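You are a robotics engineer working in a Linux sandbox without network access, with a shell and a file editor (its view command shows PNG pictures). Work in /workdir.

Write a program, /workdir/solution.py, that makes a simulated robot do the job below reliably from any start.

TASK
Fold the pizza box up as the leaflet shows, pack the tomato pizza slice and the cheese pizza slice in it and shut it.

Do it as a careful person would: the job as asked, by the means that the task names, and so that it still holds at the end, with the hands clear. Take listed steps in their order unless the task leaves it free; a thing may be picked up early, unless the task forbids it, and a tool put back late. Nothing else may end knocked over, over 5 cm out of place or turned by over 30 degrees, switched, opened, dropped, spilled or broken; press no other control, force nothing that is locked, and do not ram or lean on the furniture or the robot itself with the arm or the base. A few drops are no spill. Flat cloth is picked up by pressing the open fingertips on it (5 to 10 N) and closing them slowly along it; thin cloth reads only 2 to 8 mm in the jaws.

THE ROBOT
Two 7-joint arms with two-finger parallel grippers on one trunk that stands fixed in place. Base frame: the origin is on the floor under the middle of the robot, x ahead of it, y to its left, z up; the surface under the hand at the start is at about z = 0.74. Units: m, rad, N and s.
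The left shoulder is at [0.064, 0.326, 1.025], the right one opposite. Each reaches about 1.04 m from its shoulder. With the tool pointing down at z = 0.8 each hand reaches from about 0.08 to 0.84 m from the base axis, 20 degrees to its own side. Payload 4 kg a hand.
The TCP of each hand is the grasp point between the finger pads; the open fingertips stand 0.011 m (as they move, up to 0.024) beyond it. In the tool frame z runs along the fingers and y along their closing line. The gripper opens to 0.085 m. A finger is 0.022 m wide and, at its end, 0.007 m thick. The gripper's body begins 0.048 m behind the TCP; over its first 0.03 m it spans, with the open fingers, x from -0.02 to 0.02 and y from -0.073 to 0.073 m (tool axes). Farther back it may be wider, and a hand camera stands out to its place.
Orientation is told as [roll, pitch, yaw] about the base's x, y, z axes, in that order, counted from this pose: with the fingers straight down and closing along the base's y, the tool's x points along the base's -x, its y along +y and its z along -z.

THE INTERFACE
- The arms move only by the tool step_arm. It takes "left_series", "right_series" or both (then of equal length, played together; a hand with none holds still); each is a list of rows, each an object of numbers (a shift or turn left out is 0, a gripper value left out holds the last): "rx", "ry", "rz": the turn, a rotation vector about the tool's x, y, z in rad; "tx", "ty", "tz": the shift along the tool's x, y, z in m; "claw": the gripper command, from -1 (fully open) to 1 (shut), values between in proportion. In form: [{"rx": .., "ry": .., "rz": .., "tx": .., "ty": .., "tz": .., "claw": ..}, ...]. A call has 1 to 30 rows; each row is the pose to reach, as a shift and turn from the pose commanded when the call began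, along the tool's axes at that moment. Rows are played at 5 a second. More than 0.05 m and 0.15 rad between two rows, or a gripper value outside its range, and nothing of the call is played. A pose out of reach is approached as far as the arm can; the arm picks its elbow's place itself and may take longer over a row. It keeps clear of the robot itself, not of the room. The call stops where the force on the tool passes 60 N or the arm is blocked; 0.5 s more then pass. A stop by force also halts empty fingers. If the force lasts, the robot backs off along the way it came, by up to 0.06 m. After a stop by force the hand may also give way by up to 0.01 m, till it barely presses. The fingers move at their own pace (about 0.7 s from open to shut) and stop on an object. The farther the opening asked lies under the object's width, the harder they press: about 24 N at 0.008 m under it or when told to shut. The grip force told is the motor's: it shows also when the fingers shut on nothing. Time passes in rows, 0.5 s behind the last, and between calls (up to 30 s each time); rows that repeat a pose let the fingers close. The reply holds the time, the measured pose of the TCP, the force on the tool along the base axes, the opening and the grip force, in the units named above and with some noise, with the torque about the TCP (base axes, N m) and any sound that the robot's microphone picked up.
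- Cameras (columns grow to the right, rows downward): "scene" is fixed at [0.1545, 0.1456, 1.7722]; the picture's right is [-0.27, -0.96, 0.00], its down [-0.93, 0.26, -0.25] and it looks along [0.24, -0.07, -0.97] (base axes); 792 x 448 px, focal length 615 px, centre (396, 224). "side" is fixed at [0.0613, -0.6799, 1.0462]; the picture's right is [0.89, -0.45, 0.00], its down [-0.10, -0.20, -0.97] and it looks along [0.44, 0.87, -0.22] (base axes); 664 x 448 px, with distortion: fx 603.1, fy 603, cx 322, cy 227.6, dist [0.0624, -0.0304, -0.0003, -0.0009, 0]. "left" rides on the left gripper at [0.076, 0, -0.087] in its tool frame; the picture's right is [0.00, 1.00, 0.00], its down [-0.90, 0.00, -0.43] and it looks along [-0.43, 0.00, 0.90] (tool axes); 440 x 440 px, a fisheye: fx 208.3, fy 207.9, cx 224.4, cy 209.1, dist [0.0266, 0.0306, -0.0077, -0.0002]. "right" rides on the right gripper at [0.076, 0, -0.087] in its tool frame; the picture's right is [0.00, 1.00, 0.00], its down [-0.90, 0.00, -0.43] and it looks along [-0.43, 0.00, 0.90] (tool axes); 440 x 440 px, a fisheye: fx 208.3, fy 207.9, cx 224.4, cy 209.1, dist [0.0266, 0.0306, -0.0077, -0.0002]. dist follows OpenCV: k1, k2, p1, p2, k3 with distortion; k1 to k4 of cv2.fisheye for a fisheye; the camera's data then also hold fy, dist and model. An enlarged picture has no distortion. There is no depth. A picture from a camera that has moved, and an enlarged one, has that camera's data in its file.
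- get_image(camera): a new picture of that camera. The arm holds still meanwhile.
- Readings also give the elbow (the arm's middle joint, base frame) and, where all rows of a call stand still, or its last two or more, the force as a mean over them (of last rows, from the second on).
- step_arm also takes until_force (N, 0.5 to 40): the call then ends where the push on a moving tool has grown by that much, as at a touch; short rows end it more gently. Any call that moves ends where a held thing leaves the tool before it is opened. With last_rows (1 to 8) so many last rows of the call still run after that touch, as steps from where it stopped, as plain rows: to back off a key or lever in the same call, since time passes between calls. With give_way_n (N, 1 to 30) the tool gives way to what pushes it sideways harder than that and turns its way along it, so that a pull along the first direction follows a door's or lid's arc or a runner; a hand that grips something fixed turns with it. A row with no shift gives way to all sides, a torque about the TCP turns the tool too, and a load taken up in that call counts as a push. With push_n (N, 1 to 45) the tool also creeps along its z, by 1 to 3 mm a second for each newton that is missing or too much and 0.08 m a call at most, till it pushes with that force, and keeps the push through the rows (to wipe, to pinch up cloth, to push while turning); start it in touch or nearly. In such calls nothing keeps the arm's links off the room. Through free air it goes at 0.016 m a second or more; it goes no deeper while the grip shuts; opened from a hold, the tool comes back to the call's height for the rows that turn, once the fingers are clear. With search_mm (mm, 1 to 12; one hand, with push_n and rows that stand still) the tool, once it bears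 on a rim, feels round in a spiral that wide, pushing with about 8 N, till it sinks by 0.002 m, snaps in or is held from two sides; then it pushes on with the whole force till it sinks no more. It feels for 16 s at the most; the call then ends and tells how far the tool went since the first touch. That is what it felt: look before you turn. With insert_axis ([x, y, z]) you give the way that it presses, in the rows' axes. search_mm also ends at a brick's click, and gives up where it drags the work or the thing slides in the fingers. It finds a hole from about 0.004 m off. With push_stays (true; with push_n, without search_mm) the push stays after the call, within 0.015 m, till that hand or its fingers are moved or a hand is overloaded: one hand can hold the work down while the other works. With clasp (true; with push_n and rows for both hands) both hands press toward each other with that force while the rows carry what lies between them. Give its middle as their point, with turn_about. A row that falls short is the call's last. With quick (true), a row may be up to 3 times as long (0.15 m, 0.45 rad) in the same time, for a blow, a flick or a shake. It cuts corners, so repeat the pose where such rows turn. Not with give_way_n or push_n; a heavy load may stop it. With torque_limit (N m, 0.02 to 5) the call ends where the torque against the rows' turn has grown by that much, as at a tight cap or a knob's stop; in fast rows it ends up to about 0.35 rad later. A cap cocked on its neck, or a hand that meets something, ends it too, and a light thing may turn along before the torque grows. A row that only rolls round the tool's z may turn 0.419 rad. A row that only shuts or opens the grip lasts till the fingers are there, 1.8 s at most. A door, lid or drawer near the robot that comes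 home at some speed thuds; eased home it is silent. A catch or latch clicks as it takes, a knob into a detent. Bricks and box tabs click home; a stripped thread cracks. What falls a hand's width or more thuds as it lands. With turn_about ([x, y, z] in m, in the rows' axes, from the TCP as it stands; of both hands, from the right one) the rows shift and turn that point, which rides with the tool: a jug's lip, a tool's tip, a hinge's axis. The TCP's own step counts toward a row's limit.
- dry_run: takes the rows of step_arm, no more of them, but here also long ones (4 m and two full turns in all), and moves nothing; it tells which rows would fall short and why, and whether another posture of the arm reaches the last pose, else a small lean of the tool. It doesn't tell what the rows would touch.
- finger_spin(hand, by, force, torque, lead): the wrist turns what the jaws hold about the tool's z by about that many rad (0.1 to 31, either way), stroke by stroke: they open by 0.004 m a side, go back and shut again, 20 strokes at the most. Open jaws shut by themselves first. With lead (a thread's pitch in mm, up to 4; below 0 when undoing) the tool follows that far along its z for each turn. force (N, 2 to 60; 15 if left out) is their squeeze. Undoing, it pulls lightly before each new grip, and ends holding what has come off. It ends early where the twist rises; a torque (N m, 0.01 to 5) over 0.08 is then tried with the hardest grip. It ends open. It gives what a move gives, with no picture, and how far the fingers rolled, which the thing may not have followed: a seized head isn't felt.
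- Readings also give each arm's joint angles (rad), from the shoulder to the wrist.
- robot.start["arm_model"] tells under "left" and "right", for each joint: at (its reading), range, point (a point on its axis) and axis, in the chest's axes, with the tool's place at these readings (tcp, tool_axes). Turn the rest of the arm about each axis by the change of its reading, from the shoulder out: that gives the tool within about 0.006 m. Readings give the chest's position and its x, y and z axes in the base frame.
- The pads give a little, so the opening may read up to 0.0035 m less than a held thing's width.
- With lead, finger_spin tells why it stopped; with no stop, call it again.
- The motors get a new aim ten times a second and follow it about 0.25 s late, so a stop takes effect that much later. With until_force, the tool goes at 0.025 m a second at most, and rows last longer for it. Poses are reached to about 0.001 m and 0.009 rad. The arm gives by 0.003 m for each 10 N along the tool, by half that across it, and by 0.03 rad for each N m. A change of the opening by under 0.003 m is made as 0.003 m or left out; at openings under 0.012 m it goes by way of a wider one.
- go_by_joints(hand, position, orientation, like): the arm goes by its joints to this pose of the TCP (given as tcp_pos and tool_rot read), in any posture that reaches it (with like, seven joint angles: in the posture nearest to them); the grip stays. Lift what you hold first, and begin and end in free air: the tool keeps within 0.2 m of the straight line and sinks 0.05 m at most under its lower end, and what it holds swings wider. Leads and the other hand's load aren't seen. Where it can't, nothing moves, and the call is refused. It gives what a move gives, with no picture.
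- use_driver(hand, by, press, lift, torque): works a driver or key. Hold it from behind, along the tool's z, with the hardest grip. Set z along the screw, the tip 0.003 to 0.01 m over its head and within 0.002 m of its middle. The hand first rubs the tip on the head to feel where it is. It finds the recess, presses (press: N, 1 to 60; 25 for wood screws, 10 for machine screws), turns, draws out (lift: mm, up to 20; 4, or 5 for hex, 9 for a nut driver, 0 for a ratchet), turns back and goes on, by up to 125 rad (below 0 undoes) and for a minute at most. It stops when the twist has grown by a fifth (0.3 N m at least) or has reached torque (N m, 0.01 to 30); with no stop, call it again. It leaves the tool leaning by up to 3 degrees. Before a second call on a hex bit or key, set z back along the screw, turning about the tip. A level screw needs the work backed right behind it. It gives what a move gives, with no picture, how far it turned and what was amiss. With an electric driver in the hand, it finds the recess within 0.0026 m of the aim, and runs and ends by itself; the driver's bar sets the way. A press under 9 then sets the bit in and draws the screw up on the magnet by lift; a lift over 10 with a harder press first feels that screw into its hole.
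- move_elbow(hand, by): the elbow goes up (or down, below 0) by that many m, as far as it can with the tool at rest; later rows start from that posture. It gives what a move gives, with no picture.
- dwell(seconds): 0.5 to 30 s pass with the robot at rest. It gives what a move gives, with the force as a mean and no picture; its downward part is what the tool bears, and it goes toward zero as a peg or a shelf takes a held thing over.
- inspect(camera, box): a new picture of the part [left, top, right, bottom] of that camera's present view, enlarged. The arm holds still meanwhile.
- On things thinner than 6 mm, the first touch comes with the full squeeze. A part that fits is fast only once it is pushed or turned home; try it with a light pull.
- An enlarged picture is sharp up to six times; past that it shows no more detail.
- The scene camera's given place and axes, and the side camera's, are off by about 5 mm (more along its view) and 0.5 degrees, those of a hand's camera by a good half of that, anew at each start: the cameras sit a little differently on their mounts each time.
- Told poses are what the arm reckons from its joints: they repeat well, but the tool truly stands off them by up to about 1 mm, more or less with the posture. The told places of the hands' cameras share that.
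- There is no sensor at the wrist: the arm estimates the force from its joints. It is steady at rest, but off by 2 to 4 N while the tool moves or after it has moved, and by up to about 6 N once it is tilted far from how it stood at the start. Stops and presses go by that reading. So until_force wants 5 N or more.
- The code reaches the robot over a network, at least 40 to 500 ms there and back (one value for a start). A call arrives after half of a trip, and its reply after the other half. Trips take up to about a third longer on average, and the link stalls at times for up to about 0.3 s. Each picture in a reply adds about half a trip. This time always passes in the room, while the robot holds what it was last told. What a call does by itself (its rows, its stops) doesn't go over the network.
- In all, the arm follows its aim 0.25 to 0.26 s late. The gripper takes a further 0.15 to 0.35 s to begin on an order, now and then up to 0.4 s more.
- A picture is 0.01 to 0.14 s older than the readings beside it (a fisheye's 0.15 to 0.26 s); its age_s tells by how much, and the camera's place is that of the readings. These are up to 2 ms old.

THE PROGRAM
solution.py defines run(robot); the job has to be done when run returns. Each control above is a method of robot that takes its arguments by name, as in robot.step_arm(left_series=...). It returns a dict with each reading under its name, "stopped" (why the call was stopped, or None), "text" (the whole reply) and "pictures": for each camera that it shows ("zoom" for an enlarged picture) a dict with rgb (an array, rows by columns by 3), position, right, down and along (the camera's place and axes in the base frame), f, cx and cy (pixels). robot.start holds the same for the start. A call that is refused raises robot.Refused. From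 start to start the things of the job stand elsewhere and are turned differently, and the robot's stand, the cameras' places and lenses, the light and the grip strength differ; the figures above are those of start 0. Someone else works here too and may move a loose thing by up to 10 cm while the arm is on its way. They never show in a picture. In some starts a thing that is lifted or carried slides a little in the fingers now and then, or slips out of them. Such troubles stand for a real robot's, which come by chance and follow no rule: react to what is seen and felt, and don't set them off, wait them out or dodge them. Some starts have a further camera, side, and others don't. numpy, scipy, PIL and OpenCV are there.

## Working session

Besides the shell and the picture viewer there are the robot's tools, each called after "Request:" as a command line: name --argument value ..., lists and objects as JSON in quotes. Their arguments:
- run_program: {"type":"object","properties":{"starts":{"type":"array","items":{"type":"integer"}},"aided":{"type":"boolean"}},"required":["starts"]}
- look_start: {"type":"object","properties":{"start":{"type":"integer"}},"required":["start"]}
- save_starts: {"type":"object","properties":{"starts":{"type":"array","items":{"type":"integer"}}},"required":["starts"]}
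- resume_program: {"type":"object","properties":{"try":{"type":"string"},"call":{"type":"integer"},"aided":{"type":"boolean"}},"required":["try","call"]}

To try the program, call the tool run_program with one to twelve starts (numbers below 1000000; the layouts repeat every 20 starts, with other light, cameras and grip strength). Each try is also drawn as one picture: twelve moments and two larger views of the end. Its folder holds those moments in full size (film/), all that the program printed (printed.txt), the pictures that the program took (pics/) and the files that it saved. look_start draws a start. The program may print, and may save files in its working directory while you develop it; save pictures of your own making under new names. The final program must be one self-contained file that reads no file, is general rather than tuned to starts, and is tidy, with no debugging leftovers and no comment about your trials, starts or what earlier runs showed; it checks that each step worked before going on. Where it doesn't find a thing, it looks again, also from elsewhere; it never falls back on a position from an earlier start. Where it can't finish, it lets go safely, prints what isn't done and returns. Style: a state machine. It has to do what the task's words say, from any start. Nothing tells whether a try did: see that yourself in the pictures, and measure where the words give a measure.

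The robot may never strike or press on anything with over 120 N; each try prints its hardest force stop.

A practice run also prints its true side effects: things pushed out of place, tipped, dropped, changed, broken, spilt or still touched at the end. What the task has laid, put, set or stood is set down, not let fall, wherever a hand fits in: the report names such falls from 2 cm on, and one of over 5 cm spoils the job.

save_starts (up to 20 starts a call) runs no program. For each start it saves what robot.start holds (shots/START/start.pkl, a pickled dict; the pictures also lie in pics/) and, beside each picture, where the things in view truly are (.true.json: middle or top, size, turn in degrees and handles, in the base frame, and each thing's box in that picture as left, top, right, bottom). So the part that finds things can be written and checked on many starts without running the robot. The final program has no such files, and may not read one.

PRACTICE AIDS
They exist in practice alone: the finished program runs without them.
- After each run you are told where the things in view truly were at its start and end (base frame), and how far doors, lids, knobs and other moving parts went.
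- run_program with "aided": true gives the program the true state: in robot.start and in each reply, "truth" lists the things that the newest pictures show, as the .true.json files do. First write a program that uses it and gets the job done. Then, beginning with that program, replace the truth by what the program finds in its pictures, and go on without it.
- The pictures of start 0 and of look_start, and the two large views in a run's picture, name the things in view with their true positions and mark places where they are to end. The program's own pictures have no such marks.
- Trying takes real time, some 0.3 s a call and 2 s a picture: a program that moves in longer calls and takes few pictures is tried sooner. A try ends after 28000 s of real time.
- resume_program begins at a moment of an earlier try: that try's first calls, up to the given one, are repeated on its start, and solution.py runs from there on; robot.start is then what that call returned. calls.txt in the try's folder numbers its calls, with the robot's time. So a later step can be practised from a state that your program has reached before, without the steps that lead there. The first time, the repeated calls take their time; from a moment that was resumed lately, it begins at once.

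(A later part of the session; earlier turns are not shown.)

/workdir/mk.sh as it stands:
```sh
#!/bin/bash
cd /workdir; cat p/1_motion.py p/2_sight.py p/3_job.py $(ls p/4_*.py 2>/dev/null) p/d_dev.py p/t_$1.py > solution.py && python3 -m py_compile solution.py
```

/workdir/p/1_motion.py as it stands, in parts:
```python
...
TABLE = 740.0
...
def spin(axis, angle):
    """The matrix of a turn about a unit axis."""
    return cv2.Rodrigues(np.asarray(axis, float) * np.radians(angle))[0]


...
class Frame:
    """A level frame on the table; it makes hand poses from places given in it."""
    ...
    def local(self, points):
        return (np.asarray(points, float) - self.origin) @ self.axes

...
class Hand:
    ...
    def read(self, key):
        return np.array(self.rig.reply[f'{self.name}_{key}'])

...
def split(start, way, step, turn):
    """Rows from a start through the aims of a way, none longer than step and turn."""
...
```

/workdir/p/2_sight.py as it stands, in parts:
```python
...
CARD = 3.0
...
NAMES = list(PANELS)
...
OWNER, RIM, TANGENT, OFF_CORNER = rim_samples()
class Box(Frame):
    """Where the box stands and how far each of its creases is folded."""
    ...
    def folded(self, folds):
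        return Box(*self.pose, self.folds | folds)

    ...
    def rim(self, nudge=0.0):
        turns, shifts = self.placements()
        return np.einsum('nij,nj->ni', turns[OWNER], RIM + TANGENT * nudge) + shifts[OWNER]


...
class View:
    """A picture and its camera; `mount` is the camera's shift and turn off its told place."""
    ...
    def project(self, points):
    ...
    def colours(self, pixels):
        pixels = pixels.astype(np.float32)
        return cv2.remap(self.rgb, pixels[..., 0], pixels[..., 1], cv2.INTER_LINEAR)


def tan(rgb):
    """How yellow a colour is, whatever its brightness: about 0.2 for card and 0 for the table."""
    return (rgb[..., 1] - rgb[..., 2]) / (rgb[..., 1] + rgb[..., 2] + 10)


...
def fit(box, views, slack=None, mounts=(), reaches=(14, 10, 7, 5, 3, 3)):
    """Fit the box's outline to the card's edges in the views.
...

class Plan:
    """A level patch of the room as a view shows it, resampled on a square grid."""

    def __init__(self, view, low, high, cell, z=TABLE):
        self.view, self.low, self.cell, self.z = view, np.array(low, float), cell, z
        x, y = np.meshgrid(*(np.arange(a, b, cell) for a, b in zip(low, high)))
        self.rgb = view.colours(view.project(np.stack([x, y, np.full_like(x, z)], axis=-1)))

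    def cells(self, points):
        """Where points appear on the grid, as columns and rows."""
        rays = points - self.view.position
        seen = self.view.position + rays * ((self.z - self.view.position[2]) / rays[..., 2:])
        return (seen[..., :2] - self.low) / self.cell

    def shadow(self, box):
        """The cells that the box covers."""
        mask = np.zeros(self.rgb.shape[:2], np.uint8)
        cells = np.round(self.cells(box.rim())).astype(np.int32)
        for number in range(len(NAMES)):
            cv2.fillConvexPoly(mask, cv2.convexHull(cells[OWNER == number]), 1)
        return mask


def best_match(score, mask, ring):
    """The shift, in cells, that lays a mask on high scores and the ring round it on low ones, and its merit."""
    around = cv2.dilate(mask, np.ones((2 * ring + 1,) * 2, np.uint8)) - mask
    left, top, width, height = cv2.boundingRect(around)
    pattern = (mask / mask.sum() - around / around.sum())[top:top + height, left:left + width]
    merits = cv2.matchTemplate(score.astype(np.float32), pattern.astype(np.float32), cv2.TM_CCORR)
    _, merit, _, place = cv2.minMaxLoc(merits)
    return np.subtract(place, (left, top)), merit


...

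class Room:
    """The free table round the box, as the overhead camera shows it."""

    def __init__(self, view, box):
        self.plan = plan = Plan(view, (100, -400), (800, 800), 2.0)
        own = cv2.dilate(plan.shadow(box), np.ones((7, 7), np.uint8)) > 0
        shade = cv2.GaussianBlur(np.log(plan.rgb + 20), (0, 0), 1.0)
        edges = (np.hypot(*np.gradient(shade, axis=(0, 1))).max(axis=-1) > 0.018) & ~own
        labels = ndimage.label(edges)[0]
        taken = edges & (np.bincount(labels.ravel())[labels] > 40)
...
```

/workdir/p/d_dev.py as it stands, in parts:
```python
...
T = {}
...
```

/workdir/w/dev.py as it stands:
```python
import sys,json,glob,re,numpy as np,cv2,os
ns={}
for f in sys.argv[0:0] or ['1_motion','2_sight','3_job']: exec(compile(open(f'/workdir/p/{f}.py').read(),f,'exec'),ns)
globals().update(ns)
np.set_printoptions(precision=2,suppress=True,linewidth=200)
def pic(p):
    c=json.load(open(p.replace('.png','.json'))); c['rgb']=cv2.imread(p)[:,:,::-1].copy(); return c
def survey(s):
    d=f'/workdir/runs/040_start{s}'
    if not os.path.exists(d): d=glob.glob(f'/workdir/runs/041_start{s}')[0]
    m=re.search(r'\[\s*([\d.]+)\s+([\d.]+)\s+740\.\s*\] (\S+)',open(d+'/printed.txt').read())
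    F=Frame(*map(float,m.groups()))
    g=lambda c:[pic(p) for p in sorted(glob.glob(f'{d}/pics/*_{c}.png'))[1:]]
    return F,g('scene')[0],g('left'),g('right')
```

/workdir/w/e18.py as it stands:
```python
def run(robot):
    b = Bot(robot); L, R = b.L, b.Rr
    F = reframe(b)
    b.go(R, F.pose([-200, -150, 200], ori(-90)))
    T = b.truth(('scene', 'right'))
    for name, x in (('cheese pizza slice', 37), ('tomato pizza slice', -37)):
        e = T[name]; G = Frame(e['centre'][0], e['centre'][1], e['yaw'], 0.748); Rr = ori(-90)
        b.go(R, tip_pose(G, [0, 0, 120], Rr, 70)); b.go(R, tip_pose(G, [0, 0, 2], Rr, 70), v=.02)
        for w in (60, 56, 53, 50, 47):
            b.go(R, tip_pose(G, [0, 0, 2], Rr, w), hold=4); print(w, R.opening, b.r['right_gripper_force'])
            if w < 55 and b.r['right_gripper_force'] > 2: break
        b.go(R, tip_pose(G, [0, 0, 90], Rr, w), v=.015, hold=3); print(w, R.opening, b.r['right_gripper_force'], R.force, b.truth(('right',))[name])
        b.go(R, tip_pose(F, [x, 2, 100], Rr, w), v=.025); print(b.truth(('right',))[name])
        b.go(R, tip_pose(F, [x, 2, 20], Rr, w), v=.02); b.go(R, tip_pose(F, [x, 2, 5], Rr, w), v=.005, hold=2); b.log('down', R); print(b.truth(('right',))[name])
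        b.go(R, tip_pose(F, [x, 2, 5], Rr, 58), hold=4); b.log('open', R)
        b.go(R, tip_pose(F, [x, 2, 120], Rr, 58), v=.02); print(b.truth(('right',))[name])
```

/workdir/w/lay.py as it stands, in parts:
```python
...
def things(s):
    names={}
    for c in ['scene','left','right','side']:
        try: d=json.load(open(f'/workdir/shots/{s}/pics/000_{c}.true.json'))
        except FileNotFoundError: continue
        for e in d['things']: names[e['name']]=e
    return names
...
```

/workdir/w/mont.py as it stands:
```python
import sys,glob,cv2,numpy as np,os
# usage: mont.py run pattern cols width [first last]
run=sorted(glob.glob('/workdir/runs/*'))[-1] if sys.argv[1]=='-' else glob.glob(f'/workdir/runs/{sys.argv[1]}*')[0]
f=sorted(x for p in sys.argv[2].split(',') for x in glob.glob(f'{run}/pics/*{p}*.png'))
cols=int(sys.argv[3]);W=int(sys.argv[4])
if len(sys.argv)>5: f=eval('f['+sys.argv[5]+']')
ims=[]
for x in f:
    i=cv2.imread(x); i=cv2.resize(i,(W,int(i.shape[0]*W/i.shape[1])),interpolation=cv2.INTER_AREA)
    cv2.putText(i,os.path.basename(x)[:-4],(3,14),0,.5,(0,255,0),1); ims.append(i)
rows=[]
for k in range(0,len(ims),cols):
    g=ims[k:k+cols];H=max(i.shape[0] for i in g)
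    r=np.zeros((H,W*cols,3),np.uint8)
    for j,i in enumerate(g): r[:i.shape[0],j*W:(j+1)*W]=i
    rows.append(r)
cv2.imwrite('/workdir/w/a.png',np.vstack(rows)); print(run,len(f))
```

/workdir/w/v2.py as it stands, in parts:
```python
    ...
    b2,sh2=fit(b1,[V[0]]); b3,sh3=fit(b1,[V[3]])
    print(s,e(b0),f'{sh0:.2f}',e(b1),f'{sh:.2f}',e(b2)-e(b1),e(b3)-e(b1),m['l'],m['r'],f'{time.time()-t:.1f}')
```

```bash
cd /workdir; cat runs/037_start1/printed.txt | sed 's/ q \[.*//' | awk '{ if ($0 ~ /^\[/) printf "\n%s", $0; else printf " |%s", $0 } END {print ""}' | sed 's/   */ /g; s/TRUTH //g; s/fw=.*lfe=[0-9]*//' | cut -c1-260; sed -n 192,212p runs/041_start4/calls.txt; for s in 0 1 2 3 4 5 6 7 8 9 10 11; do stat -c '%y' runs/040_start$s/{solution.py,printed.txt} | cut -c12-19 | tr '\n' ' '; echo; done
```

```text
 | ([0.415, 0.179, 0.742], -1.0, 0) fw=89 iw=86 lbe=88 ls=90 rbe=87 rs=90 wt=93 | ([0.41, 0.116, 0.741], 0.0, 0) bw=33 fw=89 iw=88 ls=90 l=-1 rbe=86 wt=91
[359s] hold | r tip [-50. 205.8 5.2] err [ 0. 0.7 18.4] 0.004 F [-3.6 -9.9 23.6] op 0.0 | ([0.41, 0.129, 0.787], 0.0, 32) bw=32 fw=89 iw=88 lbe=87 ls=90 rbe=86 rs=90 wt=91 | frame shift [0. 0.7 0. ] 0.0
[365s] strut | l tip [ 88.5 206.3 0.9] err [9.9 1.3 3.2] 0.026 F [13.8 1.5 1. ] op 52.0
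[368s] arc | l tip [ 79.5 206.2 24.9] err [6.3 1.2 3.6] 0.021 F [9.8 1.4 1.6] op 51.6 | ([0.409, 0.131, 0.787], 0.0, 32) bw=32 fw=89 iw=88 lbe=87 ls=90 rbe=86 rlw=40 rs=90 wt=91
[378s] pressed | l tip [ 24.2 264.2 6.6] err [0.9 0.2 3.1] 0.007 F [-1.5 0.4 3.5] op 50.4 | ([0.409, 0.131, 0.787], 0.0, 32) bw=32 fw=89 iw=88 lbe=87 ls=90 rbe=86 rlw=170 rs=90 wt=91 | ([0.409, 0.131, 0.787], 0.0, 32) bw=32 fw=89 iw=88 lbe=87 ls=90 rbe=86 rlw=
[407s] hold | l tip [ 31.4 235.1 5.3] err [-0.6 -0.1 18.6] 0.011 F [-10.8 1.3 45.1] op 0.0 | ([0.409, 0.129, 0.784], 0.0, 29) bw=29  ls=90 rbe=86 rlw=102 rs=90 wt=91 | frame shift [0. 0.7 0. ] 0.0
[413s] strut | r tip [-90.7 208.5 -0.7] err [-12.2 0.5 1.6] 0.023 F [-12.8 -1.1 4.1] op 51.6
[415s] arc | r tip [-84.7 208.9 19.4] err [-11.5 0.9 -1.9] 0.021 F [-11.4 -0.2 0.5] op 51.6 | ([0.409, 0.129, 0.784], 0.0, 29) bw=29 iw=89 lbe=87 lfe=90 llw=31 ls=90 rbe=86 rlw=102 rs=90 wt=91
[427s] pressed | r tip [-24. 201.3 8.3] err [-0.8 0.8 4.8] 0.007 F [-0.3 -1.5 6.9] op 50.4 | ([0.409, 0.129, 0.784], 0.0, 29) bw=29 iw=89 lbe=87 lfe=90 llw=172 ls=90 rbe=86 rlw=102 rs=90 wt=90 | ([0.409, 0.129, 0.784], 0.0, 29) bw=29 iw=89 lbe=87 lfe=90 llw=10
[458s] hold | r tip [ 0.3 170.5 5.1] err [ 0.2 0.5 18.3] 0.006 F [-4.8 -8.3 25.6] op 0.0 | ([0.409, 0.129, 0.784], 0.0, 29) bw=29 fw=89 iw=89 lbe=87 llw=103 ls=90 rbe=86 rlw=102 rs=90 wt=90 | frame shift [1. 0.7 0. ] 0.0
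[463s] strut | l tip [ -0.9 310.6 -0.9] err [-0.9 11.1 1.4] 0.028 F [-2.1 18.6 -0.1] op 52.0
[466s] arc | l tip [ -0.9 301.5 24.8] err [-0.9 7.4 3.5] 0.027 F [-4. 10.3 5. ] op 51.6 | ([0.409, 0.129, 0.784], 0.0, 29) bw=29 fw=89 iw=89 lbe=87 llw=103 ls=90 lf=40 rbe=86 rlw=102 rs=90 wt=90
[476s] pressed | l tip [ -0.9 264.7 29.9] err [-0.9 1.2 2. ] 0.009 F [-1. 3.8 0.8] op 50.4 | ([0.41, 0.129, 0.784], 0.0, 29) bw=29 fw=89 iw=89 lbe=87 llw=103 ls=90 lf=108 rbe=86 rlw=102 rs=90 wt=90 | ([0.41, 0.129, 0.784], 0.0, 29) bw=29 fw=89 iw=89 lbe=87 llw
192 454.3 s step_arm
193 456.2 s step_arm
194 458.2 s step_arm
195 460.9 s step_arm
196 460.9 s get_image
197 461.1 s get_image
198 462.9 s step_arm
199 464.6 s step_arm
200 469.0 s step_arm
201 470.8 s step_arm
202 471.5 s step_arm
203 474.0 s step_arm
204 475.1 s step_arm
205 477.3 s step_arm
206 480.1 s step_arm
207 481.6 s step_arm
208 483.0 s step_arm
209 484.8 s step_arm
210 491.4 s step_arm
211 503.9 s dwell
212 506.6 s step_arm
02:40:24 02:41:03 
02:40:26 02:40:55 
02:38:50 02:39:22 
02:38:48 02:39:36 
02:39:33 02:40:06 
02:40:28 02:41:13 
02:39:35 02:40:14 
02:39:37 02:40:13 
02:40:25 02:40:54 
02:39:38 02:40:12 
02:38:49 02:39:32 
02:38:51 02:39:26 
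```

```bash
cd /workdir; python3 - <<'E'
import cv2,glob,numpy as np
f=sorted(glob.glob('runs/038_start1/pics/*right.png'))[-8:]
g=sorted(glob.glob('runs/041_start4/pics/*_[lr]*t.png'))
g=[g[i] for i in (16,17,18,19,20,21,22,23,24,25,30,31) if i<len(g)]
ims=[]
for x in f[:4]+f[-4:][1:]+f[-1:]+g:
    i=cv2.imread(x); cv2.putText(i,x[5:8]+x[-14:-4],(3,20),0,.6,(0,255,0),2); ims.append(i)
ims=ims[:4]+ims[8:]
cv2.imwrite('w/a.png',np.vstack([np.hstack(ims[k:k+4]) for k in range(0,16,4)]))
cv2.imwrite('w/b.png',np.hstack([cv2.imread(x) for x in f[-4:]]))
E
```

```text
(no output)
```

View /workdir/w/a.png

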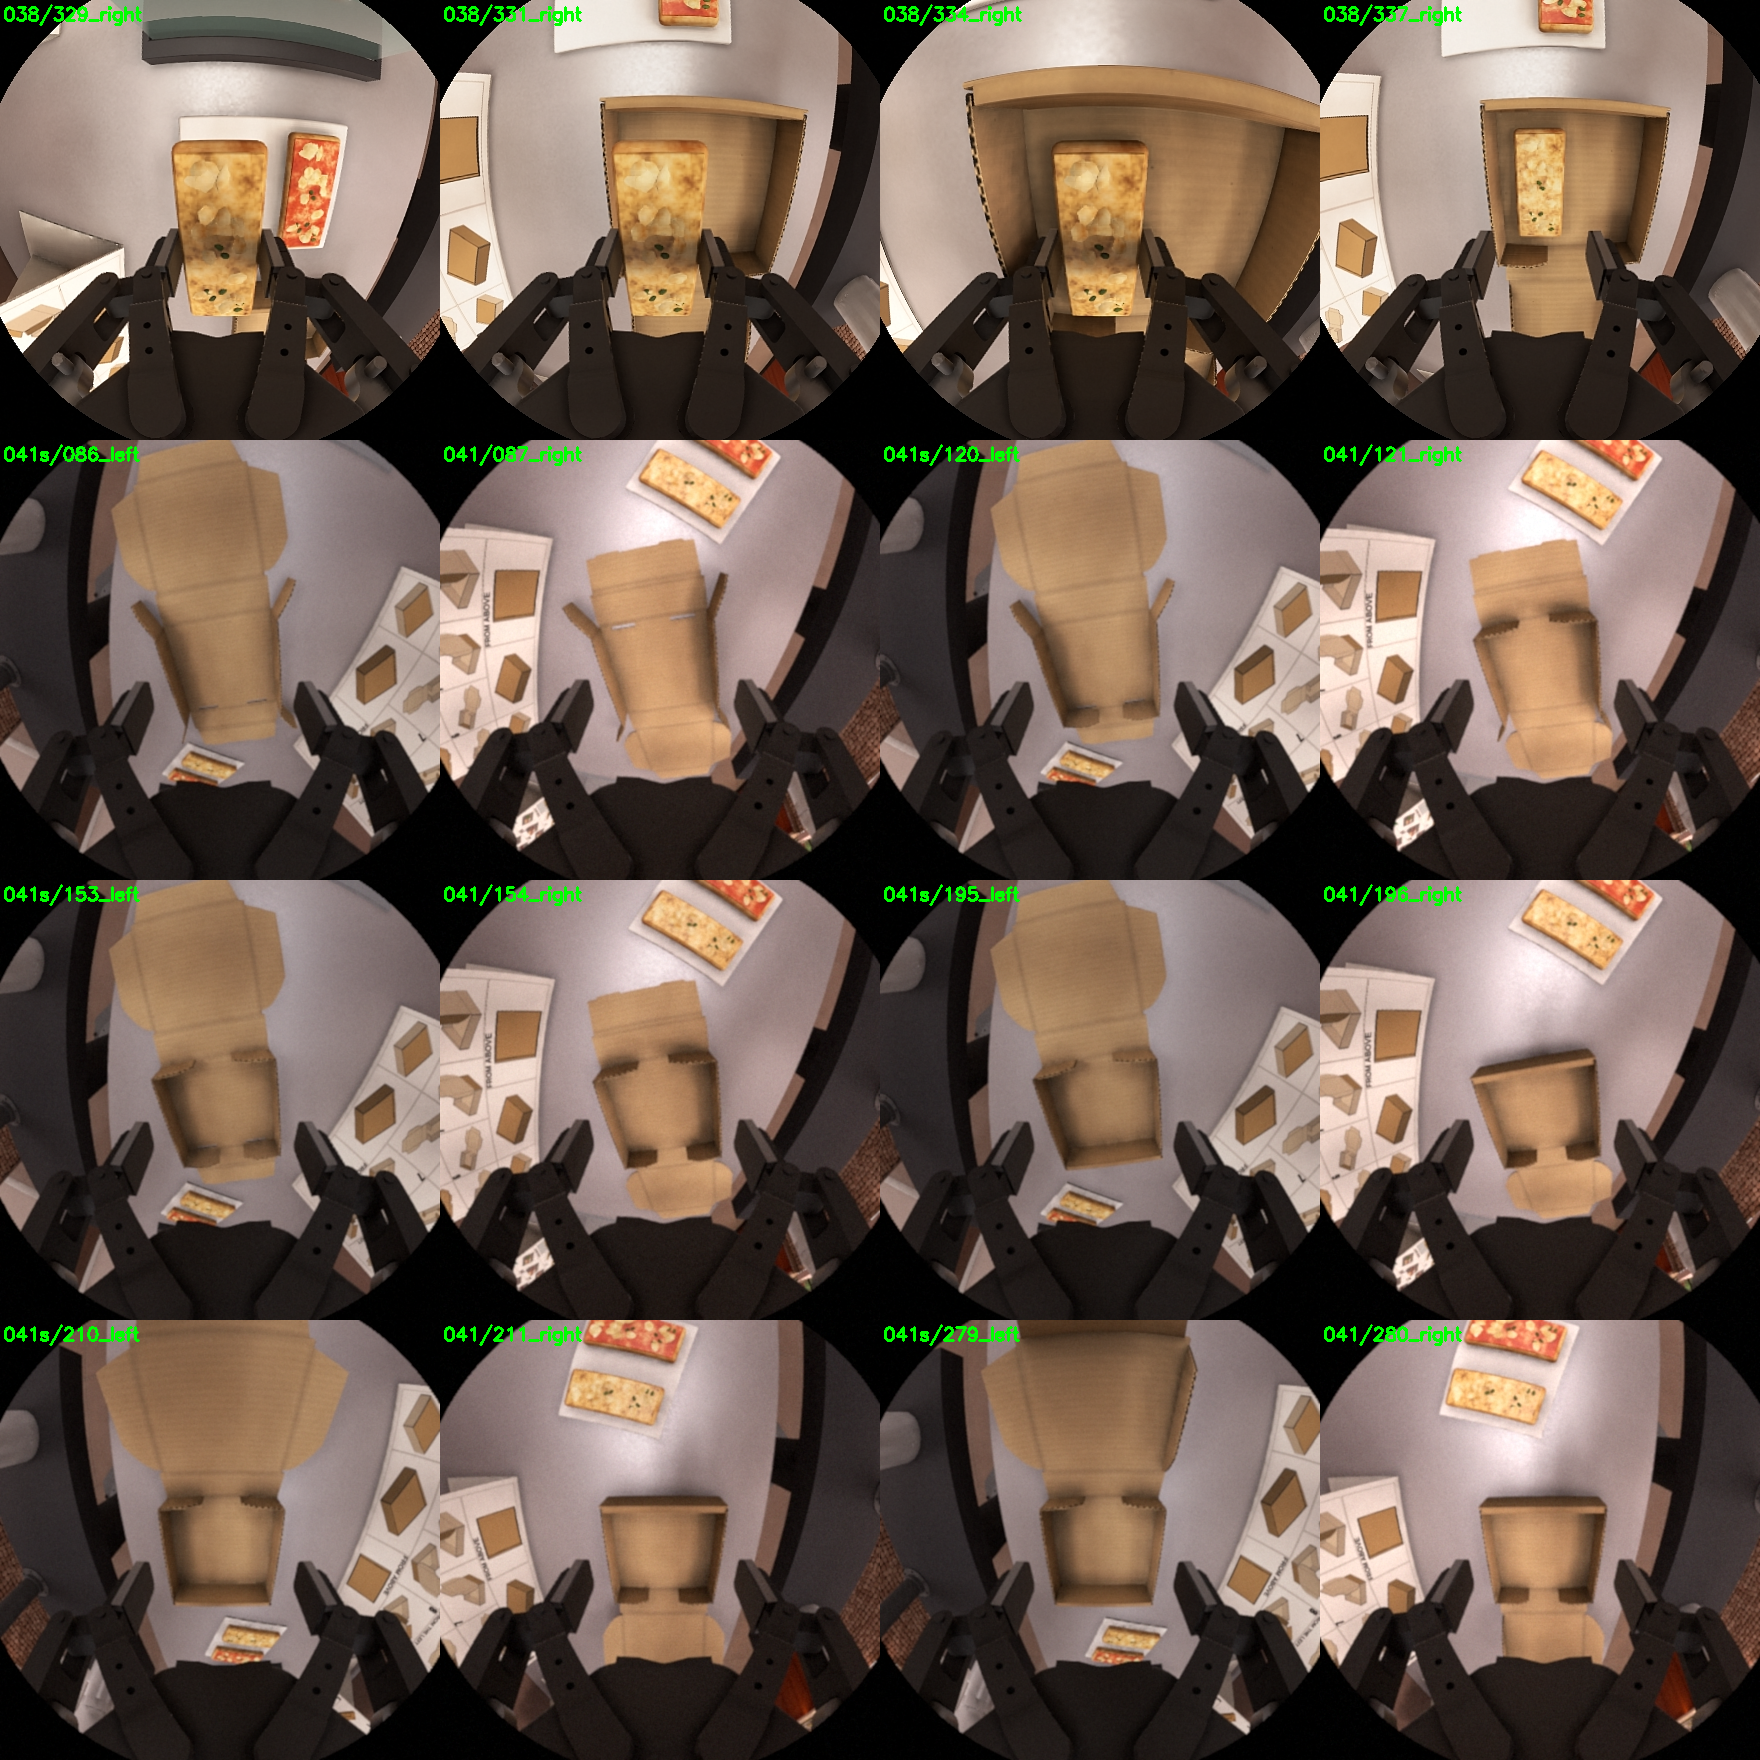

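View /workdir/w/b.png

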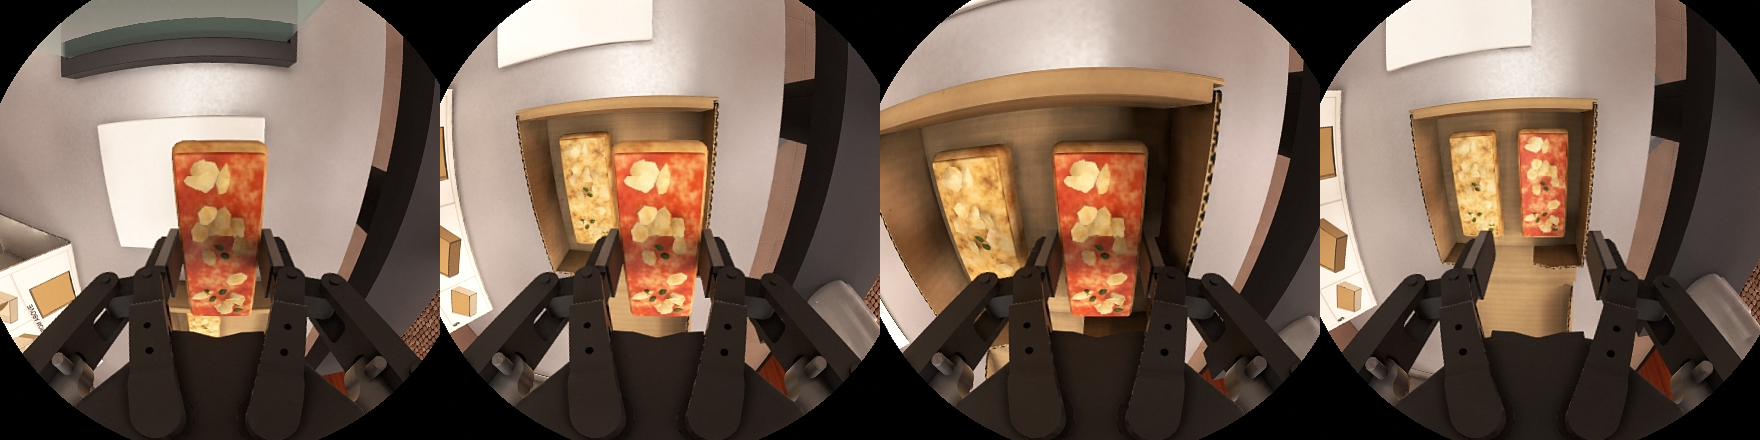

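```bash
cd /workdir; cat runs/039_start1/printed.txt | sed 's/ q \[.*//' | awk '{ if ($0 ~ /^\[/) printf "\n%s", $0; else printf " |%s", $0 } END {print ""}' | sed 's/   */ /g; s/TRUTH //g; s/ \(iw\|lfe\|rfe\|wt\)=[0-9]*//g' | cut -c1-230; python3 w/mont.py 039 zoom 3 600
```

```text
 | ([0.41, 0.117, 0.741], 0.0, 0) bw=30 fw=89 lbe=87 llw=103 ls=89 l=-1 lf=63 rbe=86 rs=89
[556s] hold | r tip [ 0.3 -75.1 56. ] err [ 0.3 0.6 12.2] 0.014 F [ 0.8 -5.3 26.1] op 41.2 | ([0.41, 0.117, 0.741], 0.0, 0) bw=30 fw=91 lbe=87 ls=89 l=-1 lf=63 rbe=86 rs=89
[565s] upright | l tip [ -0. 98.1 184.2] err [-0.1 0.2 -0.1] 0.005 F [-1.6 0.5 -1.8] op 40.0 | ([0.41, 0.118, 0.741], 0.0, 0) bw=85 fw=91 llw=103 ls=89 l=7 lf=63 rlw=102 rs=89
[568s] 130 | l tip [ 0.8 0.4 156.1] err [ 0.7 -0.3 -0.7] 0.004 F [-3. 2.1 0.3] op 40.0 | ([0.41, 0.118, 0.741], 0.0, 0) bw=90 fw=91 llw=103 ls=89 l=42 lf=63 rlw=102 rs=89
[571s] 142 | l tip [ 0.5 54.1 78.4] err [0.5 0.2 0.3] 0.003 F [-1.3 -0.6 1.2] op 40.0 | ([0.41, 0.118, 0.741], 0.0, 0) bw=90 fw=91 lbe=90 llw=103 l=56 lf=62 rbe=90 rlw=102 rs=89 | STOP stopped in row 3 (right hand): the held thing
[576s] tuck height | l tip [-0.5 43.6 67.2] err [-0.5 -0.2 0.4] 0.003 F [-0.7 1.4 2.3] op 40.0 | ([0.41, 0.114, 0.741], 0.0, 0) bw=90 fw=89 lbe=90 llw=103 ls=89 l=70 lf=62 rbe=90 rlw=102
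[578s] tuck -112 | r tip [ -0.3 -108.7 61.2] err [-0.3 0.5 -0.2] 0.002 F [ 1.7 1.3 -0.5] op 40.0 | ([0.41, 0.114, 0.741], 0.0, 0) bw=90 fw=89 lbe=90 llw=103 ls=89 l=70 lf=62 rbe=90 rlw=102
[580s] tuck -100 | r tip [ 0. -97.8 57. ] err [ 0. -0.6 -0.4] 0.003 F [ 1.8 0.3 -1.4] op 40.0 | ([0.41, 0.114, 0.741], 0.0, 0) bw=90 fw=89 lbe=90 llw=103 ls=89 l=69 lf=80 rbe=90 rlw=102
[582s] tuck -90 | r tip [ -0.3 -87.1 52.9] err [-0.3 0.1 -0.5] 0.003 F [ 1.5 0.5 -0.9] op 40.0 | ([0.41, 0.114, 0.741], 0.0, 0) bw=90 fw=89 lbe=90 llw=103 ls=89 l=68 lf=96 rbe=90 rlw=102
[583s] tuck -80 | r tip [ -0.1 -78. 52.5] err [-0.1 -0.7 0.1] 0.004 F [ 0.1 -2.5 -0.2] op 40.0 | ([0.41, 0.114, 0.741], 0.0, 0) bw=90 fw=89 lbe=90 llw=103 ls=89 l=68 lf=109 rbe=90 rlw=102
[586s] down 164 | l tip [-0.3 42.9 65.9] err [-0.3 1.3 2.9] 0.004 F [-2.4 4.7 7.2] op 40.4 | ([0.41, 0.114, 0.741], 0.0, 0) bw=90 fw=89 lbe=90 llw=103 ls=89 l=71 lf=115 rbe=90 rlw=102
[588s] down 169 | l tip [-0.1 41.9 62.6] err [-0.1 2.3 3.7] 0.006 F [-1.9 7.4 8.7] op 40.4 | ([0.41, 0.114, 0.741], 0.0, 0) bw=90 fw=89 lbe=90 llw=103 l=75 lf=119 rbe=90 rlw=102 rs=89
[590s] down 174 | l tip [ 0.2 41.5 62.2] err [0.2 3.5 7.4] 0.006 F [-3.1 10.8 17.1] op 40.8 | ([0.41, 0.113, 0.741], 0.0, 0) bw=91 fw=89 lbe=90 llw=103 l=75 lf=120 rbe=90 rlw=102 rs=89
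[592s] away | r tip [ -0.3 -121.9 59.6] err [-0.3 0.3 0.2] 0.002 F [1.1 1.7 0. ] op 40.0 | ([0.41, 0.113, 0.741], 0.0, 0) bw=90 fw=89 lbe=90 llw=103 ls=89 l=83 lf=95 rbe=90 rlw=102
[594s] down | l tip [ 0. 36.2 48. ] err [0. 0.1 1. ] 0.004 F [-1.5 0.8 2.6] op 40.0 | ([0.41, 0.113, 0.741], 0.0, 0) bw=90 fw=89 lbe=90 llw=103 l=91 lf=89 rbe=90 rlw=102 rs=89
[596s] free | l tip [ -0.7 37.5 109.8] err [-0.7 -0.5 -0.2] 0.002 F [-1.1 0.1 0.2] op 40.0 | ([0.41, 0.113, 0.741], 0.0, 0) bw=87 fw=89 lbe=89 llw=103 l=91 lf=88 rbe=89 rlw=102
[602s] pressed | l tip [ 0.6 -50.2 47.4] err [ 0.6 -0.2 1.4] 0.002 F [-1.8 -1.1 -0.3] op 40.0 | ([0.41, 0.113, 0.741], 0.0, 0) bw=88 fw=89 llw=103 ls=89 l=94 lf=86 rbe=89 rlw=102 rs=89
[620s] free | l tip [ 0. -49.5 131.2] err [0. 0.5 1.2] 0.002 F [-2. -0.1 -1.9] op 40.0 | ([0.41, 0.113, 0.741], 0.0, 0) bw=88 fw=89 llw=103 ls=89 l=94 lf=86 rlw=102 rs=89
[651s] later | l tip [ -0.1 -49.5 130.9] err [-0.1 0.5 0.9] 0.002 F [-2. -0.3 -1.8] op 40.0 | ([0.41, 0.113, 0.741], 0.0, 0) bw=88 fw=89 llw=103 ls=89 l=94 lf=86 rlw=102 rs=89
/workdir/runs/039_start1 5
```

View /workdir/w/a.png

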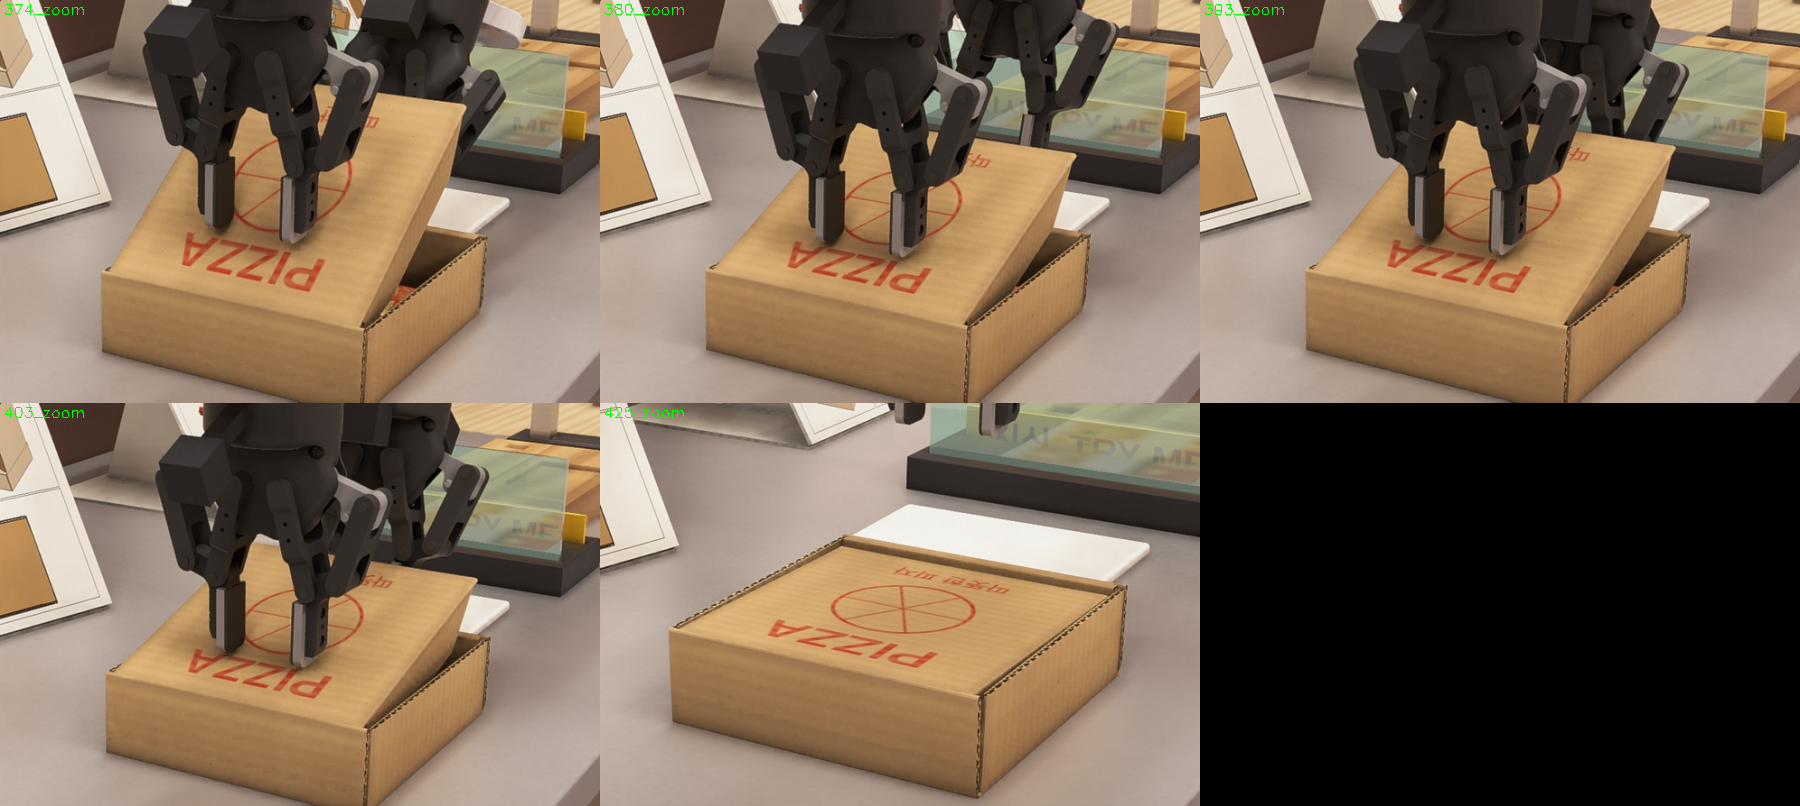

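```bash
cd /workdir; python3 - <<'E'
s=open('p/2_sight.py').read()
s=s.replace('''class Plan:
''','''def fit_fold(box, views, name, slack):
    """Fit the box when one of its folds may stand at any angle."""
    fits = [fit(box.folded({name: angle}), views, slack | {name: 25}) for angle in (box.folds[name], 0, 40, 75, 110)]
    return max(fits, key=lambda pair: pair[1])


def ear_angle(views, box, name):
    """The angle at which an ear's free edges show best; a folded ear is darker than the card behind it."""
    own = (OWNER == NAMES.index(name)) & OFF_CORNER & (np.abs(RIM[:, 0]) > 90) & (np.abs(RIM[:, 1]) > 90)
    angles, contrasts = np.arange(-60, 130, 2), []
    for angle in angles:
        guess = box.folded({name: angle})
        edge, middle = guess.rim()[own], guess.rim()[OWNER == NAMES.index(name)].mean(axis=0)
        contrast = 0
        for view in views:
            pixels = view.project(edge)
            normals = (view.project(guess.rim(1.0)[own]) - pixels)[:, ::-1] * [1, -1]
            normals *= np.sign(np.sum(normals * (pixels - view.project(middle)), axis=1, keepdims=True))
            normals *= 2 / (np.linalg.norm(normals, axis=1, keepdims=True) + 1e-9)
            inner, outer = view.colours(np.stack([pixels - normals, pixels + normals]))
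            step = np.log((outer[:, 2] + 10) / (inner[:, 2] + 10))
            contrast += np.mean(np.clip(step, -0.3, 0.3) * (tan(inner) > 0.1))
        contrasts.append(contrast)
    return angles[np.argmax(contrasts)], max(contrasts)


class Plan:
''')
open('p/2_sight.py','w').write(s)
E
cat >> w/dev.py <<'E'
def run_views(d):
    """looks of a run: list of (tag, true box, guess, {camera: View}, truth)"""
    pics=[pic(p) for p in sorted(glob.glob(d+'/pics/*.png')) if not os.path.basename(p).startswith('000') and 'zoom' not in p]
    out=[]
    for l,p in zip(open(d+'/views.jsonl'),pics):
        e=json.loads(l); assert np.allclose(e['position'],p['position'],atol=2e-3)
        if not out or out[-1]['tag']!=e['tag'] or e['camera'] in out[-1]['views']: out.append(dict(tag=e['tag'],views={},truth={},guess=Box(*e['guess'][0],e['guess'][1])))
        out[-1]['views'][e['camera']]=View(p,np.array(e['mount'])); out[-1]['true']=Box(*e['pose'],e['folds']); out[-1]['truth'].update({t['name']:t for t in e['truth']})
    return out
E
cd w; cat > v8.py <<'E'
from dev import *
import time
for L in run_views(sys.argv[1]):
    tag=L['tag']; V=list(L['views'].values()); t=L['true']; g=L['guess']; t0=time.time()
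    if tag in('survey','drag'): continue
    slack={n:(25 if 'ear' in n else 5) for n in NAMES[1:] if g.folds[n] or ('ear' in n and g.folds[n.split()[0]+' side'])}
    if g.folds['back wall']: slack['lid']=3
    name={'front':'front wall','back':'back wall'}.get(tag,tag)
    b,sh=fit_fold(g,V,name,slack) if name in NAMES else fit(g,V,slack)
    print(tag,b.pose-t.pose,f'{sh:.2f}',' '.join(f'{n}={t.folds[n]:.0f}{b.folds[n]-t.folds[n]:+.0f}' for n in NAMES[1:] if abs(b.folds[n]-t.folds[n])>1.5 or n==name),f'{time.time()-t0:.1f}s')
    if g.folds['near side'] and not g.folds['front wall']:
        print('    ',[(n,t.folds[n],*np.round(ear_angle(V,b,n),2).tolist()) for n in NAMES if 'ear' in n.split()])
E
python3 v8.py ../runs/041_start4
```

```text
far side [0.   0.18 0.48] 0.92 far side=92+1 near wing=0+2 0.7s
near side [-0.5  -0.11  0.52] 0.92 near side=90+1 0.7s
front ears [0.03 0.51 0.19] 0.94 far front ear=88+7 near front ear=85+8 0.1s
back ears [-0.36  0.16 -0.07] 0.94 far front ear=88+6 far back ear=87+2 near front ear=85+8 near back ear=87+2 0.2s
     [('far front ear', 88.0, 88.0, 0.55), ('far back ear', 86.8, 86.0, 0.44), ('near front ear', 85.3, 84.0, 0.55), ('near back ear', 86.9, 92.0, 0.26)]
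front [-0.36  0.36  0.04] 0.94 front wall=89-0 wall top=88+2 far front ear=90-3 far back ear=87+3 near front ear=90-4 near back ear=87+3 0.7s
back [ 0.07 -0.02  0.09] 0.84 wall top=86+3 inner wall=94-2 back wall=34+1 far back ear=87+7 near back ear=86+3 0.7s
far wing [-0.4   1.12  0.04] 0.86 far back ear=87+4 far wing=96+1 near back ear=86+8 0.8s
near wing [0.09 0.96 0.43] 0.84 far back ear=87+7 near back ear=86+6 near wing=8-1 0.8s
flap [-0.8   1.29  0.29] 0.82 flap=65+5 far back ear=87+5 near back ear=86+4 0.7s
```

```bash
cd /workdir; python3 - <<'E'
s=open('p/2_sight.py').read()
s=s.replace('''class Room:
''','''Slice = namedtuple('Slice', 'frame merit kind')
SLICE = np.array([52.0, 125.0, 18.0])
BOARD = 8.0


def match_slices(plan, score, turns):
    """The best places for slices on a plan that do not overlap each other."""
    size = int(170 / plan.cell)
    corners = np.array([(1, 1, 0), (1, -1, 0), (-1, -1, 0), (-1, 1, 0)]) * SLICE / 2
    matches = []
    for yaw in turns:
        mask = np.zeros((size, size), np.uint8)
        shape = (corners @ spin(Z, yaw).T)[:, :2] / plan.cell + (size - 1) / 2
        cv2.fillConvexPoly(mask, np.round(shape * 16).astype(np.int32), 1, shift=4)
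        pattern = ringed(mask, int(8 / plan.cell))
        merits = cv2.matchTemplate(score.astype(np.float32), pattern, cv2.TM_CCORR)
        for row, column in np.argwhere((merits == ndimage.maximum_filter(merits, 15)) & (merits > 0.2)):
            middle = plan.low + (np.array([column, row]) + (size - 1) / 2) * plan.cell
            redness = np.mean((np.subtract(*plan.rgb[row:row + size, column:column + size][mask > 0].T[:2]) > 0))
            colours = plan.rgb[row:row + size, column:column + size][mask > 0]
            red = np.mean(colours[:, 0] - colours[:, 1] > 1.5 * (colours[:, 1] - colours[:, 2]) + 10)
            matches.append(Slice(Frame(*middle, yaw), float(merits[row, column]), 'tomato' if red > 0.2 else 'cheese'))
    slices = []
    for match in sorted(matches, key=lambda match: -match.merit):
        if all(np.any(np.abs(other.frame.local(match.frame.origin)) > SLICE * 0.8) for other in slices):
            slices.append(match)
    return slices


def loose_slices(view, box, middle, reach, cell):
    """The slices that lie outside the box within reach of a place: warm-coloured and mottled on a pale ground."""
    plan = Plan(view, np.subtract(middle, reach), np.add(middle, reach), cell, TABLE + BOARD + SLICE[2] * 0.6)
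    red, _, blue = np.moveaxis(plan.rgb + 10, -1, 0)
    warm = np.interp(np.log(red / blue), [0.25, 0.45], [0, 1])
    return match_slices(plan, warm * (1 - plan.shadow(box)), np.arange(-90, 90, 3))


def packed_slices(view, box):
    """The slices that lie in the tray: they are brighter than its floor."""
    plan = Plan(view, box.origin[:2] - 150, box.origin[:2] + 150, 1.5, TABLE + CARD + SLICE[2] * 0.8)
    slices = match_slices(plan, 2 * np.log(plan.rgb[..., 0] + 10), np.arange(-90, 90, 3))
    return [found for found in slices if np.abs(box.local(found.frame.origin)[:2]).max() < 65]


class Room:
''')
s=s.replace('''            redness = np.mean((np.subtract(*plan.rgb[row:row + size, column:column + size][mask > 0].T[:2]) > 0))
''','')
i=s.index('def best_match'); j=s.index('class Room') ; k=s.index('Slice = namedtuple')
s=s[:i]+'''def ringed(mask, ring):
    """A pattern that takes the mean in a ring round a mask from the mean in the mask."""
    around = cv2.dilate(mask, cv2.getStructuringElement(cv2.MORPH_ELLIPSE, (2 * ring + 1,) * 2)) - mask
    return (mask / mask.sum() - around / around.sum()).astype(np.float32)


def search_box(view, box):
    """Look all over the table for a box that is folded like the given one."""
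    plan = Plan(view, (0, -500), (900, 900), 4.0)
    score = np.interp(tan(plan.rgb), [0.08, 0.14, 0.34, 0.42], [0, 1, 1, 0]).astype(np.float32)
    found = []
    for yaw in range(-180, 180, 4):
        pattern = ringed(plan.shadow(Box(*box.origin[:2], yaw, box.folds)), 4)
        left, top, width, height = cv2.boundingRect(np.uint8(pattern != 0))
        merits = cv2.matchTemplate(score, pattern[top:top + height, left:left + width], cv2.TM_CCORR)
        _, merit, _, place = cv2.minMaxLoc(merits)
        found.append((merit, Box(*(box.origin[:2] + np.subtract(place, (left, top)) * plan.cell), yaw, box.folds)))
    return max(found, key=lambda pair: pair[0])[1]


'''+s[k:]
open('p/2_sight.py','w').write(s)
E
cd w; cat > v9.py <<'E'
from dev import *
import time,lay
def rep(sl,n):
    out=[]
    for x in sl[:4]:
        e=n.get(x.kind+' pizza slice'); d=x.frame.origin[:2]-np.array(e['centre'][:2])*1000 if e else [0,0]
        out.append(f"{x.kind[0]} {x.merit:.2f} "+(f"{np.round(d)} {(x.frame.yaw-e['yaw']+90)%180-90:.0f}" if np.abs(d).max()<30 else f"XX{x.frame.origin[:2].round()}"))
    return ' | '.join(out)
for s in range(12):
    F,sc,Ls,Rs=survey(s); n=lay.things(s); b=Box(*F.origin[:2],F.yaw); t=time.time()
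    print(s,'scene',rep(loose_slices(View(sc,np.zeros(9)),b,(450,-50),400,3.0),n),f'{time.time()-t:.1f}')
    print('   wrist',rep(loose_slices(View(Rs[2],np.zeros(9)),b,(450,-150),250,2.0),n))
f=sorted(glob.glob('/workdir/runs/038_start1/pics/*right.png'))
b=Box(410,117,0)
for x in (f[-1],f[-5]): print([(s.kind,round(s.merit,2),b.local(s.frame.origin).round(),s.frame.yaw) for s in packed_slices(View(pic(x),np.zeros(9)),b)])
for L in run_views('/workdir/runs/041_start4')[-3:]: print([(s.kind,round(s.merit,2),L['true'].local(s.frame.origin).round(),s.frame.yaw) for s in packed_slices(L['views']['right'],L['true'])])
E
python3 v9.py
```

```text
0 scene t 0.94 [-0.  2.] 2 | c 0.90 [2. 2.] 2 | c 0.59 XX[606.  62.] | c 0.47 XX[ 666. -170.] 0.3
   wrist t 0.89 [5. 2.] -1 | c 0.73 [3. 5.] -1 | c 0.66 XX[ 588. -118.] | c 0.30 XX[614.  14.]
1 scene c 0.88 [ 6. -0.] -1 | t 0.83 [8. 0.] 2 | c 0.57 XX[744. 200.] | c 0.40 XX[700.  46.] 0.3
   wrist t 0.86 [-3. -4.] -1 | c 0.80 [-5. -3.] -1 | c 0.23 XX[ 408. -316.]
2 scene c 0.79 XX[ 402. -202.] | c 0.69 [0. 4.] 1 | c 0.54 XX[756.   2.] | c 0.47 XX[744. 124.] 0.3
   wrist c 0.83 [1. 0.] 1 | t 0.72 [0. 2.] 1
3 scene t 0.92 [-8. -4.] -1 | c 0.88 [-8. -2.] -1 | c 0.66 XX[688. 214.] | c 0.38 XX[670.  62.] 0.3
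   wrist t 0.89 [ 1. -1.] -1 | c 0.87 [ 0. -2.] -1
4 scene t 0.93 [-4. -8.] 0 | c 0.91 [-4. -8.] 0 | c 0.61 XX[702. 220.] | c 0.56 XX[688.  80.] 0.3
   wrist c 0.88 [ 0. -2.] 0 | t 0.71 [-2. -4.] 3
5 scene c 0.92 [-0.  4.] 1 | t 0.91 [0. 4.] 1 | c 0.72 XX[196. 200.] | c 0.52 XX[658. 176.] 0.2
   wrist c 0.83 [-1. -3.] 1 | t 0.45 [-3. -6.] -8
6 scene t 0.88 [-0. -0.] -1 | c 0.85 [-2. -2.] -1 | c 0.64 XX[682. 256.] | c 0.53 XX[660.  82.] 0.3
   wrist t 0.80 [-2. -2.] -1 | c 0.62 [-6. -2.] -1
7 scene c 0.91 [-2.  4.] 0 | t 0.91 [-2.  4.] 0 | c 0.58 XX[652. 208.] | c 0.50 XX[690.  40.] 0.2
   wrist c 0.89 [-1.  3.] 0 | t 0.88 [-1.  3.] 0
8 scene t 0.91 [6. 2.] 0 | c 0.89 [8. 4.] 0 | c 0.58 XX[730. 214.] | c 0.39 XX[718.  50.] 0.2
   wrist c 0.87 [-5. -5.] 0 | t 0.87 [-5. -4.] 0
9 scene c 0.59 XX[666.  56.] | c 0.58 XX[ 450. -142.] | c 0.56 XX[ 670. -100.] | c 0.45 [16. -2.] -1 0.3
   wrist t 0.90 [0. 4.] -1 | c 0.80 [-3.  4.] 2
10 scene c 0.59 [-10.  -6.] -2 | t 0.57 [-12.  -6.] -2 | t 0.39 XX[210.  44.] | c 0.39 XX[ 214. -128.] 0.3
   wrist c 0.85 [-1. -4.] -2 | t 0.83 [-1. -3.] -2
11 scene c 0.95 [-2.  8.] 0 | t 0.94 [-2.  8.] 0 | c 0.50 XX[648. 266.] | c 0.42 XX[754. 236.] 0.2
   wrist c 0.90 [-3. -2.] 0 | t 0.69 [-2. -4.] -3
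[('tomato', 1.41, array([-36.,   0.,   0.]), np.int64(0)), ('cheese', 1.04, array([38.,  2.,  0.]), np.int64(0))]
[('cheese', 0.91, array([40.,  4.,  0.]), np.int64(0)), ('cheese', 0.5, array([-36.,  -9.,   0.]), np.int64(-3))]
[('cheese', 0.51, array([ 3., 48.,  0.]), np.int64(-90)), ('cheese', 0.51, array([  8., -52.,   0.]), np.int64(-90)), ('cheese', 0.25, array([ -9., -10.,   0.]), np.int64(-69))]
[('cheese', 0.53, array([  9., -52.,   0.]), np.int64(-90)), ('cheese', 0.5, array([ 3., 48.,  0.]), np.int64(-90)), ('cheese', 0.26, array([-10., -10.,   0.]), np.int64(-69))]
[('cheese', 0.51, array([  8., -52.,   0.]), np.int64(-90)), ('cheese', 0.5, array([ 2., 46.,  0.]), np.int64(87)), ('cheese', 0.28, array([-10., -10.,   0.]), np.int64(72))]
```

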